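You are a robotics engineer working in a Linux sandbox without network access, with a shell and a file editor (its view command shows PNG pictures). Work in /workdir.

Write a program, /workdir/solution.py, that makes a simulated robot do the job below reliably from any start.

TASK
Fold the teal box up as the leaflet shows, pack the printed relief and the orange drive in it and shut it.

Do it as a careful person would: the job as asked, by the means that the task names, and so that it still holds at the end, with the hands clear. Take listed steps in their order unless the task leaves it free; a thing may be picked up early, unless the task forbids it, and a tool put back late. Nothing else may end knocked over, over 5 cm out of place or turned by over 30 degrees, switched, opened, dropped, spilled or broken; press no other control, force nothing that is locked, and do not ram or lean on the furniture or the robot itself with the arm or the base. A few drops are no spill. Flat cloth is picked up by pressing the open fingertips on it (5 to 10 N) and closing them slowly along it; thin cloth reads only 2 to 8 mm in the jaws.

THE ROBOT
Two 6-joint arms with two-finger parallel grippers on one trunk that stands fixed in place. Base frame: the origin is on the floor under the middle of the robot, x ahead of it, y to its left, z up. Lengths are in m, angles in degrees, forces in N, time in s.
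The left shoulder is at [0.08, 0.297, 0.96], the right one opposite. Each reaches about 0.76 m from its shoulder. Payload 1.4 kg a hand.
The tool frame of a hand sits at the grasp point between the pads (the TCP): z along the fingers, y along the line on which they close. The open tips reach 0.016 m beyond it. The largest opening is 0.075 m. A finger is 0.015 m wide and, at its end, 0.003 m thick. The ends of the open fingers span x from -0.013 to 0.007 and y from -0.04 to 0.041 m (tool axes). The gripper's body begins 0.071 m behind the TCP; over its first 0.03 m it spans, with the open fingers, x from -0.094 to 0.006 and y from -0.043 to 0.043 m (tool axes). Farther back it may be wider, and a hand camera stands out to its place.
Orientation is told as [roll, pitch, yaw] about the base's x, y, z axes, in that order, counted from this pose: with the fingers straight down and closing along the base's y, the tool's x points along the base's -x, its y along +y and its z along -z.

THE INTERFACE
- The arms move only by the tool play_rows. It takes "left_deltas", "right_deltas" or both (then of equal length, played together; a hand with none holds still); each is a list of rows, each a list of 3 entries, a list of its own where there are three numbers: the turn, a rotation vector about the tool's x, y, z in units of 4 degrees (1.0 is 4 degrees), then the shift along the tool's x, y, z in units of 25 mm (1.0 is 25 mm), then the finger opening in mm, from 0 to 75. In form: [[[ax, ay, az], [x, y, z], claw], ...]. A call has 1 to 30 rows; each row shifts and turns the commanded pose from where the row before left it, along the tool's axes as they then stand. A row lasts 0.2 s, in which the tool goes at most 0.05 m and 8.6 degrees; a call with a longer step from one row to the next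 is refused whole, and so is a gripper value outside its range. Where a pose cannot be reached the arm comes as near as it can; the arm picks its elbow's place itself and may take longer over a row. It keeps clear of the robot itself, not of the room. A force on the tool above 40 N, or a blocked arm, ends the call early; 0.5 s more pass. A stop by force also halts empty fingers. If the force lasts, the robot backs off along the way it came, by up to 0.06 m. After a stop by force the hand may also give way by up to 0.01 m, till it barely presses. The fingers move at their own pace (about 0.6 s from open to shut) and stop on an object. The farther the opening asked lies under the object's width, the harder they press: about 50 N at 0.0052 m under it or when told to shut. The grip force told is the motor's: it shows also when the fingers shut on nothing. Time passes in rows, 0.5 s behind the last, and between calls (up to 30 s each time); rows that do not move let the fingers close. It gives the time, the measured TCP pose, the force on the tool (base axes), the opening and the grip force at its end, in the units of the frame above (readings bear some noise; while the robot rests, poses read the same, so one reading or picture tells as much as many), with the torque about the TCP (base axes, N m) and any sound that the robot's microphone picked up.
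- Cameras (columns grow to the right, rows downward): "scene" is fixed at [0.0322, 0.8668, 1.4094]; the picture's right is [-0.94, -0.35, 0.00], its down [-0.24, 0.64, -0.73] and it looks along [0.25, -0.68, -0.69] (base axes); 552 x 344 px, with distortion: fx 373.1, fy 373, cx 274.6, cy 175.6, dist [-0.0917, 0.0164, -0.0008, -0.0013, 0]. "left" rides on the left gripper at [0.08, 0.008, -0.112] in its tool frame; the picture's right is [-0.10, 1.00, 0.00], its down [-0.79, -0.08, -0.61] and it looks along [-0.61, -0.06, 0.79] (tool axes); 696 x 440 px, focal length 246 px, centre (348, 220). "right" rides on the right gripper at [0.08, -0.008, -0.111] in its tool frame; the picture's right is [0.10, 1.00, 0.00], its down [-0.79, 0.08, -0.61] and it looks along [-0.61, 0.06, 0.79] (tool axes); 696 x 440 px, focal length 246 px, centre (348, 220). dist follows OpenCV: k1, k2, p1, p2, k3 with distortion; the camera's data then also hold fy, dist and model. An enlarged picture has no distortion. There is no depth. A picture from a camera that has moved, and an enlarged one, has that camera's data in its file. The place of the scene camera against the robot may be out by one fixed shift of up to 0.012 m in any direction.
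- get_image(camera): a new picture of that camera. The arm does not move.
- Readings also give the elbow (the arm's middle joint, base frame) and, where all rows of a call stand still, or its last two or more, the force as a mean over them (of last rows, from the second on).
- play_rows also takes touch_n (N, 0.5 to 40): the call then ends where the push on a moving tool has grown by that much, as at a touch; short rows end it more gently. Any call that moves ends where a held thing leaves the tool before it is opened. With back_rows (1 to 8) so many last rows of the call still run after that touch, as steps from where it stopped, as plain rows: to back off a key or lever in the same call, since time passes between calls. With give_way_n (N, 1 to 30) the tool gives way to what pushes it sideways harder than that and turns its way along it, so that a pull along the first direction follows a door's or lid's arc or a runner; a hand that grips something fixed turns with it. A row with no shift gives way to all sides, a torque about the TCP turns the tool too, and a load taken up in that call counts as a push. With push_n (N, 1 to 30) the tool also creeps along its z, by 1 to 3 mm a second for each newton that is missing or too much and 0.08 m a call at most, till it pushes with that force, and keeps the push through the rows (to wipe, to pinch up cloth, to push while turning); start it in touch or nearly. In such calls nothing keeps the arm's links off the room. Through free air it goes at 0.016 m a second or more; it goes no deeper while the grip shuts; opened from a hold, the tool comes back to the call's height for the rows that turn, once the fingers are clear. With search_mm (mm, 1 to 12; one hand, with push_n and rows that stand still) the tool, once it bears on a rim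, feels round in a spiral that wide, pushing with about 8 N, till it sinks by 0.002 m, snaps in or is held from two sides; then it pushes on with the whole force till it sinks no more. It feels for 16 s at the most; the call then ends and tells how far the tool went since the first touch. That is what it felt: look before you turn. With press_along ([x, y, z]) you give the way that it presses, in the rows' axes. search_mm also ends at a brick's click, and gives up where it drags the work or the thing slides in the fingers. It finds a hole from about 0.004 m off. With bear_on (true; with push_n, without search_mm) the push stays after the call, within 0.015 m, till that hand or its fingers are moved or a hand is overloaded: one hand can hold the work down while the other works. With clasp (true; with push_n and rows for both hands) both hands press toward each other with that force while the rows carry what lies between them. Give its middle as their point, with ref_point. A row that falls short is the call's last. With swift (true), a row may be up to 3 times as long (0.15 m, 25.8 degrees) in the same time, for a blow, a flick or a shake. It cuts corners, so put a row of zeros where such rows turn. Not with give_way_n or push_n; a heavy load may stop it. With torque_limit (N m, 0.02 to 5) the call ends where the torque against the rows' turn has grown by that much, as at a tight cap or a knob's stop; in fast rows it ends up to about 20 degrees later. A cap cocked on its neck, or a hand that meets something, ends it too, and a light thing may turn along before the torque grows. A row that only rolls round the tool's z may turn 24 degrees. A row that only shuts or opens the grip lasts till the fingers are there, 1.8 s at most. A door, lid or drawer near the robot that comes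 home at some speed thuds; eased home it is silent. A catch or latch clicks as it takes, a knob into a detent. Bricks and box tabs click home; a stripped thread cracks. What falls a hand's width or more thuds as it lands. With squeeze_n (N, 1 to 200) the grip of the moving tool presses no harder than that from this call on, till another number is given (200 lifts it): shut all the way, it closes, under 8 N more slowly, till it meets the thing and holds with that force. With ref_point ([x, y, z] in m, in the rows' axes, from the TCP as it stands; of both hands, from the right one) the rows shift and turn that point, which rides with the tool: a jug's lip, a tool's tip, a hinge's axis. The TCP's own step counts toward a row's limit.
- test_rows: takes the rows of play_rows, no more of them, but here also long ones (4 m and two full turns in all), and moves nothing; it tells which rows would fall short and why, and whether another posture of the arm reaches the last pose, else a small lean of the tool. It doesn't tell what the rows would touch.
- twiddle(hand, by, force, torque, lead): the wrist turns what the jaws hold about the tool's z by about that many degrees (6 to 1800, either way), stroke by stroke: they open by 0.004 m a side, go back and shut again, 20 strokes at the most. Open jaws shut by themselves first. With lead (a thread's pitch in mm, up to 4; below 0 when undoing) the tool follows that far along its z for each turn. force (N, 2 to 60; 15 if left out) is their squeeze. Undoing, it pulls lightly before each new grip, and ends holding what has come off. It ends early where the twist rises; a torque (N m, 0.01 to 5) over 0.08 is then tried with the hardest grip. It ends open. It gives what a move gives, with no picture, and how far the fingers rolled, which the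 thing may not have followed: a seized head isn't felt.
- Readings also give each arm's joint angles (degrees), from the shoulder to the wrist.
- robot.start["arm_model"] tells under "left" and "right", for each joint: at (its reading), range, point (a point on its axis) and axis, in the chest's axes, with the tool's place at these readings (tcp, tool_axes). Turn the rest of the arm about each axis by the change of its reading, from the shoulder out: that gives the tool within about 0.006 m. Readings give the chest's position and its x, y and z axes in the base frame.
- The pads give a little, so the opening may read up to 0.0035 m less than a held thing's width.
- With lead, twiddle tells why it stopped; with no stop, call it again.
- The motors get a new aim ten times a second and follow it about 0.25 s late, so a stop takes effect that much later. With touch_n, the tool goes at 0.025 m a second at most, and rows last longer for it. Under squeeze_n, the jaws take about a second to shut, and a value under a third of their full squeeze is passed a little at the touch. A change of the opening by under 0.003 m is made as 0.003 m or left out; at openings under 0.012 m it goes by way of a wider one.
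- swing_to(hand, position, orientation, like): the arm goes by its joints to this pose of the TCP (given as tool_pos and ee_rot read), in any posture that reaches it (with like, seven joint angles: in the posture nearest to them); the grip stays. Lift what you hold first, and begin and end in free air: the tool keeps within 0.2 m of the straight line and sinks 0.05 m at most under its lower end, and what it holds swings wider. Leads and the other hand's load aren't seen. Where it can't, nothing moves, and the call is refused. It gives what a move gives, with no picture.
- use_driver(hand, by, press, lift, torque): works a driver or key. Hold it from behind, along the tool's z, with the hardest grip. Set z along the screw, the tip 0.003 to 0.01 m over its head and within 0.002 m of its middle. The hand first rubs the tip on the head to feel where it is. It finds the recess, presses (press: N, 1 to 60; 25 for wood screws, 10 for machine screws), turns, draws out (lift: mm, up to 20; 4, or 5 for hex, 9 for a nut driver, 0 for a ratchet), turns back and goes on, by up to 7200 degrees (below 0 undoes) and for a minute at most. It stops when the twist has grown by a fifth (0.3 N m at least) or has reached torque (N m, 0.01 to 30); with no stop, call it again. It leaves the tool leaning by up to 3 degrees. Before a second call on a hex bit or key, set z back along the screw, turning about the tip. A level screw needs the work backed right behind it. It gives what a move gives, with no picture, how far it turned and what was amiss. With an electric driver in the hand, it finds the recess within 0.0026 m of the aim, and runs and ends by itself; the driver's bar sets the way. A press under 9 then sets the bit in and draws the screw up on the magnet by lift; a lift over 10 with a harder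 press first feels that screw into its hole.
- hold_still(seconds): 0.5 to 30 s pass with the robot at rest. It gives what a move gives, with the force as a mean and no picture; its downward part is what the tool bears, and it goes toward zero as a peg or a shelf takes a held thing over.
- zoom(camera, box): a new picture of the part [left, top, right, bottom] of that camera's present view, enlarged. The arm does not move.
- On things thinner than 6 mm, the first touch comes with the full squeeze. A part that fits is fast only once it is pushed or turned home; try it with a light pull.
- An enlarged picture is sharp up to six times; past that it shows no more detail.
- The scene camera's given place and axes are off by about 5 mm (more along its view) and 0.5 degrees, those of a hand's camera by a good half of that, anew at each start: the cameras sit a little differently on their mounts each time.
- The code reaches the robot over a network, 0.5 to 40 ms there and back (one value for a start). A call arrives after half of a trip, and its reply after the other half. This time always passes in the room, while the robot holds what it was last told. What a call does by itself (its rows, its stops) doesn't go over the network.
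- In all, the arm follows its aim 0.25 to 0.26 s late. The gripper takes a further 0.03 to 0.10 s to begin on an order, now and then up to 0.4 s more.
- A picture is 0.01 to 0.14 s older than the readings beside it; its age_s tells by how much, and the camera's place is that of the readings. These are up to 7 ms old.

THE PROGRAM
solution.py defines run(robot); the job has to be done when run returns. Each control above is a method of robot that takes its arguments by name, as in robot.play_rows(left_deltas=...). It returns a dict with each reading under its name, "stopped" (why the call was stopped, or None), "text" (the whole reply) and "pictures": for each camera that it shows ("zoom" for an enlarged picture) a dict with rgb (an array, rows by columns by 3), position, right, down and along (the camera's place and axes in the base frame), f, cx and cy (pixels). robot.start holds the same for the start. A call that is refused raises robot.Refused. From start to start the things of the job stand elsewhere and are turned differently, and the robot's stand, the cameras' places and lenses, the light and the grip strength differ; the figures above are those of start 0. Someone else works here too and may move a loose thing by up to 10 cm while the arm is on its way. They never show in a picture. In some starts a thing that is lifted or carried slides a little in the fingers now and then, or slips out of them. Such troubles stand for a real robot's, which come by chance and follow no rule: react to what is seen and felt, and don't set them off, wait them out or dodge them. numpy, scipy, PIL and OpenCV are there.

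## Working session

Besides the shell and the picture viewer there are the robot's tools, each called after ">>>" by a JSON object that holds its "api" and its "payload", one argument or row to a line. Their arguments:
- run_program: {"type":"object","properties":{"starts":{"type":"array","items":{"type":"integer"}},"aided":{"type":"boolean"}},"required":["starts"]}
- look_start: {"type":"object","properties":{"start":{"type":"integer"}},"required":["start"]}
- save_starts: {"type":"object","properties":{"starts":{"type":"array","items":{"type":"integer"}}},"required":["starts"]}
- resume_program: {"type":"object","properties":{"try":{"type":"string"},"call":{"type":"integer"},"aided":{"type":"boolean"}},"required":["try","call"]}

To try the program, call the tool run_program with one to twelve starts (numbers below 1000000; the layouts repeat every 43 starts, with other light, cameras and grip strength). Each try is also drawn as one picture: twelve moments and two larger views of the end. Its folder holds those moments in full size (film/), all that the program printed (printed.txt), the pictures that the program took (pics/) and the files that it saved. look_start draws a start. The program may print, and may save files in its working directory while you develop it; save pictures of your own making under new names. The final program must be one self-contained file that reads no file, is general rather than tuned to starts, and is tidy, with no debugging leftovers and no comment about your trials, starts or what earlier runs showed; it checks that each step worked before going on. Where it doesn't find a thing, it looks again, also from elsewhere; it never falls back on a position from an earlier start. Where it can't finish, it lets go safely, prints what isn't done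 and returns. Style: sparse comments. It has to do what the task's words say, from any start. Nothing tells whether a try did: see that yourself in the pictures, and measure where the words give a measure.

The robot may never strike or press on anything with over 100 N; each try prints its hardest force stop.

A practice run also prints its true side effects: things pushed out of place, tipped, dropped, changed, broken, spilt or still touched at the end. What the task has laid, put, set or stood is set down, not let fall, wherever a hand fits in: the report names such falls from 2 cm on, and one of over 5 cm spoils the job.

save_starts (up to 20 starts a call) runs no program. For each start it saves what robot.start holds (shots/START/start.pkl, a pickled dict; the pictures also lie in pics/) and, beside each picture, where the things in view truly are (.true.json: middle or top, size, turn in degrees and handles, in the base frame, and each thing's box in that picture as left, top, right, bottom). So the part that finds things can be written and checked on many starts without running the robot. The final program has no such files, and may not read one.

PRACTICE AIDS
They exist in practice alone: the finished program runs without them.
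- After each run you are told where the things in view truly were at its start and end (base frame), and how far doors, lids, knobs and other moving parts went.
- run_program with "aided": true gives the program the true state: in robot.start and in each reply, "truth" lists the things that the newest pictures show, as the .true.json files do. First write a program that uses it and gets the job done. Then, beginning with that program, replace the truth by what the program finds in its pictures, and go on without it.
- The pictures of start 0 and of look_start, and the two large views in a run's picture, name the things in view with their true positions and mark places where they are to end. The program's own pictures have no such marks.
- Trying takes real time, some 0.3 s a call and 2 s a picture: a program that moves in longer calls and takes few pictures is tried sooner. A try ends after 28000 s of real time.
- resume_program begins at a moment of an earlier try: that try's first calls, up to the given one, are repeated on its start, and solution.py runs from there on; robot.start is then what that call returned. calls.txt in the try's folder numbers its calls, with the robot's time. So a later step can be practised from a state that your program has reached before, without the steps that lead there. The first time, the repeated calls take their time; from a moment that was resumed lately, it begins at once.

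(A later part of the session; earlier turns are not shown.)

```bash
cd /workdir; wc -l src/*.py
```

```text
  103 src/a_geom.py
  278 src/b_vision.py
  110 src/b_world.py
  269 src/c_arm.py
  136 src/d_eyes.py
  223 src/e_things.py
  112 src/f_stage.py
  189 src/g_fold.py
  144 src/h_front.py
  137 src/i_lid.py
  142 src/j_job.py
 1843 total
```

```bash
cd /workdir; cat src/g_fold.py src/h_front.py
```

```text
from f_stage import *


class Folder(Stager):
    """The hand moves that bend the card."""

    def pin(self, arm, u, v, press, lean=35, roll=0, brace=0, height=3):
        """Holds the card down with the shut fingertips."""
        options = [self.facing(arm, apply(self.box, [u, v, height]), lean + k, 0, -roll * arm.side) for k in (0, -5, 5, -10, 10, -15, 15, -20)]
        T = next((T for T in options if arm.margin(aim(T, 0, -press * Z), raised(T, 90)) > 4), options[0])
        self.travel(arm, raised(T, 90), 0)
        self.go(arm, raised(T, 10))
        self.settle(arm, 3)
        self.go(arm, raised(T, -3), aim(T, 0, -press * Z), aim(T, 0, -press * Z - brace * self.box[:3, 1]), pace=4)

    def land(self, c, d, roll, height, gap=75):
        self.go(c.arm, c.tips(-d, height, roll, gap))
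        self.settle(c.arm)
        self.go(c.arm, c.tips(-d, 7, roll, gap), pace=9)

    def let_go(self, c, d, roll):
        gap = c.arm.opening
        way = ((roll, 10, 20, 12), (roll, 20, 35, 10), (roll - 4, 65, 70, 8), (roll / 2, 75, 75, 6))
        self.go(c.arm, *[c.tips(-d, 3, r, min(gap + wide, 75), (0, -force), shut=min(gap + wider, 75)) for r, wide, wider, force in way],
                c.tips(-d, 4, 7, 75, (0, -2)), c.tips(-d, 12, 0, 75))

    def catch(self, c, length, attempt, d=17, press=23):
        """Lifts a flat flap by friction on its edge, with the outer tip just down on the table."""
        arm, origin, gap = c.arm, c.origin, length + d
        squeeze, drop = ((16, 2.2), (14, 2.7), (17, 1.8), (13, 3.1))[attempt % 4]
        if self.ground.support(apply(self.box, [origin + length * c.way])) < -15:
            drop += 2
        tilt = -atan2(drop, gap + 6)
        self.land(c, d, tilt, 14, gap + 6)
        self.go(arm, *[c.tips(-d, 3, tilt, gap + 6, (0, -force)) for force in (0, 5, press)], pace=2)
        inner, outer = c.where()
        c.origin = origin + (inner + [d, -3]) @ [c.way, Z]
        tilt = -atan2(2 * drop - (inner - outer)[1], gap + 3)
        self.go(arm, c.tips(-d, 3, tilt, gap + 6, (-5, -press)), *[c.tips(-d, 3, tilt, gap, (-5, -press), shut=length)] * 4, squeeze_n=squeeze)
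        self.note(c, 'sq')
        c.origin = origin + (c.where()[0] + [d, -3]) @ [c.way, Z]
        self.go(arm, *[c.tips(-d, 3, roll, arm.opening, (-5, -press), shut=length) for roll in (0, 3, 6, 9, 12, 15, 18, 21, 24)])
        self.note(c, 'roll')
        self.let_go(c, d, 24)
        c.origin = origin

    def pinch(self, c, d, length, angle, end, seconds, top=28, press=22):
        """Bends a flap further: one tip bears on the box, d from the crease, the other pad gets under the edge, the hand rolls."""
        arm, origin = c.arm, c.origin
        gap = d + length * cos(angle) + 1.5 * sin(angle)

        def bear(roll, gap, shut=None, force=press):
            return c.tips(-d, 3, roll, gap, (0, -force), shut=shut)

        self.land(c, d, -1, length * sin(angle) + 12)
        self.go(arm, bear(-1, 75, force=0), bear(-1, 75, force=5), bear(-1, 75), *[bear(-1, gap, gap - 8)] * (4 if gap > 62 else 7), pace=2, squeeze_n=5)
        self.note(c, 'sq')
        c.origin = origin + (c.where()[0] + [d, -3]) @ [c.way, Z]
        lever = d + np.clip(arm.opening - gap, -6, 6)
        height = length * sin(angle) - 1.5 - 1.5 * cos(angle) + arm.opening * sin(1)
        way = []
        for roll in (*np.linspace(2, top, 9), top):
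            rise = min(lever * sin(roll) + height + 1.5 * cos(roll), 0.9 * length)
            gap = lever * cos(roll) + np.sqrt(length ** 2 - rise ** 2) + 1.5 * sin(angle) - 1 - 2.5 * roll / top
            way.append(bear(roll, min(gap, arm.opening), gap))
        self.go(arm, *way, squeeze_n=14)
        self.note(c, 'roll')
        if rise > 0.82 * length and end > top + 90:
            last = (lever * sin(end) + 1.5) / sin(end - top) - 2
            self.go(arm, *[bear(top, g) for g in np.linspace(gap, min(last, gap), 7)], squeeze_n=20)
            self.note(c, 'over')
        self.hold(seconds if rise > 0.82 * length else 2)
        self.let_go(c, d, top)
        c.origin = origin

    def overfold(self, c, length, angle, end, seconds, crush=0, press=18):
        """Closes the jaws over a standing flap, to lay it in past the upright."""
        edge = length * cos(angle) + 1.5
        d = min(68 - edge, c.room)

        def bear(roll, gap, force=press):
            return c.tips(-d, 3, roll, gap, (0, -force))

        self.land(c, d, 0, length + 10)
        self.go(c.arm, bear(0, 75, 0), bear(0, 75), pace=2, squeeze_n=30)
        path = []
        for a in np.linspace(93, end, int((end - 93) / 7) + 2):
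            s, z = 0.72 * length * ray(a) + 1.5 * ray(a - 90) + [d, -1.5]
            roll = min(a - 88, 28, atan2(z, s))
            path.append((roll, (d * sin(a) + 1.5 + 1.5 * cos(a)) / sin(a - roll)))
        self.go(c.arm, *[bear(0, gap) for gap in np.arange(d + edge, d + 3, -5)], *[bear(*k) for k in path])
        self.note(c, 'overfold')
        if crush and d > 53:
            self.crush(c, crush, seconds)
        else:
            self.hold(seconds)
        self.go(c.arm, *[bear(roll, gap + 6, 10) for roll, gap in path[:2:-2]], bear(8, 70, 8), c.tips(-d, 8, 0, 75))

    def crush(self, c, press, seconds):
        """Leans on the laid-in flap with the outer tip alone."""
        gap, reach = c.arm.opening, c.where()[1] - [0, 1.5]
        way = [c.tips(*([0, 1.5] + norm(reach) * ray(atan2(*reach[::-1]) + k)), roll, gap - k / 3, (-0.21 * press, -press), outer=True)
               for k, roll in ((4, 26), (9, 22), (15, 16), (20, 10))]
        self.go(c.arm, *way)
        self.note(c, 'crush')
        self.hold(seconds)
        self.note(c, 'held')
        self.go(c.arm, *way[2::-1])

    def crease(self, name):
        """The crease of a flap that one hand can raise, and the flap's length."""
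        if name == 'top':
            return Crease(self, self.left, [-12, -129.5], [0, -1], -1, room=36), 47.1
        s = -1 if name[-1] == '-' else 1
        at, way, flip, length = {'side': ([81.5 * s, 30], [s, 0], s, 41.8), 'wing': ([77.1 * s, 221], [s, 0], -s, 33.5),
                                 'flap': ([0, 292.5], [0, 1], 1, 32)}[name[:4]]
        return Crease(self, self.left, at, way, flip), length

    def flap_need(self, name):
        c, length = self.crease(name)
        way = [c.tips(length - 69, 3, -3, 75, (0, -22)), c.tips(-44, 3, 28, 50, (0, -22))]
        beyond = c.origin + (length + 14) * c.way + np.outer([-15, 15], np.cross(Z, c.way))
        return self.need(c.arm, way, beyond, c.origin - 17 * c.way)

    def raise_flap(self, name, wanted, enough, end, seconds, crush=0):
        """Bends a flap again and again until it stays up."""
        (c, length), folds, place = self.crease(name), 0, self.box[:2, 3]
        self.lift(c.arm, 70)
        self.travel(c.arm, c.tips(-35, 75, 0, 75))
        for attempt in range(27):
            self.look(c.arm, (name, 0, 110))
            angle = self.angle(name)
            if angle >= (enough if folds else wanted) or folds == 4 or attempt == 26:
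                break
            if self.ground.support(apply(self.box, [c.origin - 17 * c.way])) < 11:
                raise Trouble('the box is too near the edge')
            if norm(self.box[:2, 3] - place) > 25 and not self.suits(self.flap_need(name)):
                raise Trouble('the box has slid away')
            if angle < 6:
                self.catch(c, length, attempt)
            elif angle < 48:
                self.pinch(c, min(69 - length * cos(angle), 0.78 * c.room), length, angle, min(end, 135), seconds)
            else:
                self.overfold(c, length, angle, min(end + 4 * folds * (end > 150), 170), min(seconds * (1 + folds), 25), crush)
                folds += 1
            self.go(c.arm, raised(c.arm.goal, 50), c.tips(-35, 75, 0, 75))
        if angle < enough - 4:
            raise Trouble('the %s does not stay up' % name.strip('+-'))

    def push_ear(self, arm, su, sv, angle, end, seconds, r=36):
        """Sweeps an ear inward with the shut fingers."""
        side, v = self.angle('side+' if su > 0 else 'side-'), sv * Y
        up, inward = su * cos(side) * X + sin(side) * Z, cos(side) * Z - su * sin(side) * X

        def at(a, tilt=0, back=0):
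            # The tip starts low and ahead of the finger; a push higher up would bend the side instead.
            early = max(cos(a), 0)
            hinge = np.array([81.5 * su, 83.2 * sv, 1.5]) + (14 - 7 * early) * up
            p = apply(self.box, hinge + r * (cos(a) * v + sin(a) * inward) + (6 + back) * (sin(a) * v - cos(a) * inward))
            T = self.facing(arm, p, lean, -np.clip(wrap(sv * 90 + flat(self.box)[2] - arm.bearing(p)), -104, 104))
            return pose(p, rot(self.box[:3, 1], -tilt * early) @ T[:3, :3])

        for lean in (0, 8, 16, 24, 32, 40):
            if arm.margin(*map(at, (angle, 90, end))) > 5:
                break
        tilt = next((k for k in (12, 8, 4) if su < 0 and arm.margin(at(angle, k)) > 3), 0)
        start = at(angle, 0, 18 + 34 * cos(angle) * max(su * (inv(self.box) @ at(0))[0, 0], 0))
        self.travel(arm, raised(start, 60), 0)
        self.go(arm, start)
        self.settle(arm, 2.5)
        self.go(arm, *[at(a, tilt) for a in np.linspace(angle, end, int((end - angle) / 10) + 2)])
        self.note(None, 'ear %d %d' % (lean, tilt))
        self.hold(seconds)
        self.go(arm, *map(at, np.linspace(end, 60, 6)), raised(at(60), 85))

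    def fold_ears(self, sv, wanted, end, seconds):
        arm = self.left if sv > 0 else self.right
        helper, names = self.other(arm), [('back ear' if sv > 0 else 'front ear') + k for k in '+-']
        self.lift(arm, 120)
        self.park(arm)
        self.pin(helper, 0, -105 * sv, 12, 35, 10)
        for su, name in zip((1, -1), names):
            for attempt in range(3):
                if self.angle(name) < wanted:
                    self.push_ear(arm, su, sv, self.angle(name), min(end + 5 * attempt, 170), seconds * (1 + attempt))
                    self.look(arm, (name, 0, 120))
        self.lift(helper, 100)
        if min(map(self.angle, names)) < wanted - 8:
            raise Trouble('an ear does not stay in')
from g_fold import *


def on_front(front, top, inner, r, off=0):
    """A point of the inner wall, r from its hinge, across the front crease."""
    return [0, 1.5] + 42.9 * ray(front) + 6.8 * ray(front + top) + r * ray(front + top + inner) + off * ray(front + top + inner - 90)


class Builder(Folder):
    """Raises the front wall and rolls the inner wall over the ears."""

    def front_need(self, lean=12):
        c = Crease(self, self.right, [0, -86.6], [0, -1], -1, lean)
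        way = [c.tips(-45, 72, -45, 70), c.tips(-7, 10, 0, 10, (0, -20)), c.tips(-7, 80, 0, 0), c.tips(30, 130, -45, 70)]
        return self.need(c.arm, way, corners((-15, 15), (-190,), (0,)))

    def chains(self, least):
        """The shapes that the front wall may have taken, the locked one last."""
        open_ones = combinations(front=range(least, 80, 6), top=(40, 55, 70, 85), inner=(5, 25, 45))
        return open_ones + combinations(front=(90,), top=(83,), inner=(96,))

    def raise_front(self):
        """Bends the front wall, with the creased inner wall standing on it, until it stays half up."""
        c, late = Crease(self, self.left, [-12, -86.6], [0, -1], -1), 0
        for _ in range(9):
            front, top = self.angle('front'), self.angle('top')
            if front > min(45 + 2 * self.setbacks, 50) - 1.5 * late:
                return
            # The outer finger has to come down clear of the leaning inner wall.
            length = 42.9 + 6.8 * cos(top)
            d = np.clip(69 - max(length * cos(front), on_front(front, top, self.angle('inner'), 43, 3)[0]), 5, 36)
            self.go(c.arm, c.tips(-d, 90, 0, 75))
            self.pinch(c, d, length, front, 96, 6, 28 if front < 27 else min(21 + 2 * late, 28))
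            late += front > 35
            self.go(c.arm, raised(c.arm.goal, 80), c.tips(-30, 100, 0, 75))
            self.look(c.arm, combinations(front=range(0, 66, 3), top=(top - 8, top, top + 8)))
        raise Trouble('the front wall does not stay up')

    def anchor(self, c):
        """The outer fingertip lies against the upright wall, which tells where the box is."""
        self.box, c.lead = self.box @ pose((c.where()[1, 0] - 1.5) * c.way), np.zeros(2)

    def work_to(self, c, s, z, *how, within=1.5):
        """Takes the outer tip to a place on the wall, leading the command until it arrives."""
        for _ in range(4):
            self.go(c.arm, c.tips(*([s, z] + c.lead), *how, outer=True), pace=5)
            miss = c.where()[1] - [s, z]
            if abs(miss[0]) < within and miss[1] < 5:
                break
            c.lead = np.clip(c.lead - [1.2, 0.8] * miss, [-12, -9], [12, 0])

    def roll_over(self, c, r=31):
        """The outer finger stands the wall up, the inner one brings the inner wall down over the ears."""
        arm, front, curl = c.arm, self.angle('front'), self.angle('top', 'inner')

        def foot(front, height):
            return [0, 1.5] + height * ray(front) + 1.5 * ray(front - 90)

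        def astride(front, height, slope):
            bend = min(slope - front, 90)
            span = foot(front, height) - on_front(front, bend, slope - front - bend, r, 1.5)
            return *foot(front, height), min(atan2(span[1], span[0]), 0), norm(span)

        self.clicks, start = 0, foot(front, 26) + [5, -5]
        roll, gap = (-45, 70) if curl > 90 else (-55, 75)
        self.go(arm, *[c.tips(*(start + back * ray(90 + roll)), roll, gap, outer=True) for back in (85, 14)])
        self.settle(arm, 2.5)
        self.go(arm, c.tips(*start, roll, gap, outer=True),
                *[c.tips(*foot(a, 26), roll, gap, (a - front) / 7 * ray(a + 90), outer=True) for a in np.linspace(front, 80, 4)],
                *[c.tips(-4, 26, roll, gap, (-6.5, 0), outer=True)] * 3, pace=6, squeeze_n=35)
        self.note(c, 'up')
        if c.where()[1, 1] > 38 or abs(c.where()[1, 0]) > 14:
            raise Trouble('the front wall does not stand up')
        self.anchor(c)
        for height, slope, force in ((26, min(78 + curl, 175), (-6, 0)), (24, 170, (-3, -3)), (20, 185, (-1, -6)), (16, 200, (-1, -7)),
                                     (13, 215, (-1, -7)), (8, 228, (-1, -6))):
            if slope >= min(78 + curl, 175):
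                self.work_to(c, *astride(87, height, slope), force)
                self.note(c, slope)

    def clamp(self, c):
        """Closes the jaws low down on both walls. Rolling the hand lifts the tabs over the floor toward their slots."""
        arm = c.arm

        def low(roll, gap, shut=None, press=2):
            return c.tips(1.5 + c.lead[0], 3.5, roll, gap, (0, -press), outer=True, shut=shut)

        self.work_to(c, 1.5, 3, 0, 31, (0, -5), within=2.5)
        self.note(c, 'low')
        if arm.opening > 39 or c.where()[1, 1] > 16:
            raise Trouble('the inner wall does not come down')
        self.go(arm, *[low(0, gap, gap - 2) for gap in (27, 23, 19, 15, 12, 10)], *[low(0, 10, 0)] * 3, squeeze_n=55)
        self.note(c, 'clamp')
        for _ in range(4):
            if arm.opening > 11.5:
                self.go(arm, *[low(roll, arm.opening, 0) for roll in (-4, -8, -12, -12)])
                self.note(c, 'lift')
            if arm.opening > 11.5:
                gap = arm.opening + 3.5
                self.go(arm, *[low(roll, gap, None, 5) for roll in (-12, -12, -6, 0, 1, 1)], *[low(0, gap - 5, 0)] * 5)
                self.note(c, 'again')
        self.anchor(c)
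        if self.clicks < 2:
            self.go(arm, *[low(0, 10, 0, press) for press in (2, 2, 6, 10, 14, 14, 14)], squeeze_n=14)
            self.note(c, 'eased')
        self.go(arm, c.tips(-8, 4, 0, arm.opening), *[c.tips(-18, 6, 0, 30)] * 3, c.tips(-18, 70, 0, 30))

    def seat(self, arm, u):
        """Presses on the wall's top, so that the tabs click into their slots."""
        self.pin(arm, u, -82, 20, 8, height=45)
        self.note(None, 'seat %s' % apply(inv(self.box), arm.tip()[:3, 3]))
        self.lift(arm, 85)

    def fold_front(self):
        arm = self.right
        self.lift(arm, 120)
        self.park(arm)
        if 'front' in self.angles:
            self.travel(self.left, Crease(self, self.left, [-12, -86.6], [0, -1], -1).tips(-30, 110, 0, 75))
            self.look(self.left, self.chains(0))
        if self.angles.setdefault('front', 0) < 10:
            self.raise_flap('top', 79, 76, 145, 3)
        self.raise_front()
        self.stage(self.front_need())
        lean = next((k for k in (0, 6, 12) if arm.margin(*[moved(self.box, p) for p in self.front_need(k)[1]]) > 10), 18)
        c, seats = Crease(self, arm, [0, -86.6], [0, -1], -1, lean), [-40, 40, 0]
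        self.pin(self.left, 0, 70, 19, 18, 24, 3)
        self.travel(arm, c.tips(85, 95, -35, 52))
        self.look(arm)
        for _ in range(7):
            if self.angle('front') < 80:
                self.roll_over(c)
                self.clamp(c)
                self.angles.update({'front ear+': 90, 'front ear-': 90, 'side+': 88, 'side-': 88})
            else:
                self.seat(arm, seats.pop())
            self.go(arm, c.tips(20, 100, -20, 52))
            self.look(arm, self.chains(36))
            if self.angle('front') > 80:
                self.angles.update(front=89.5, top=83, inner=96)
                if self.clicks >= 2 or not seats:
                    self.lift(self.left, 100)
                    return
        raise Trouble('the front wall does not lock')
```

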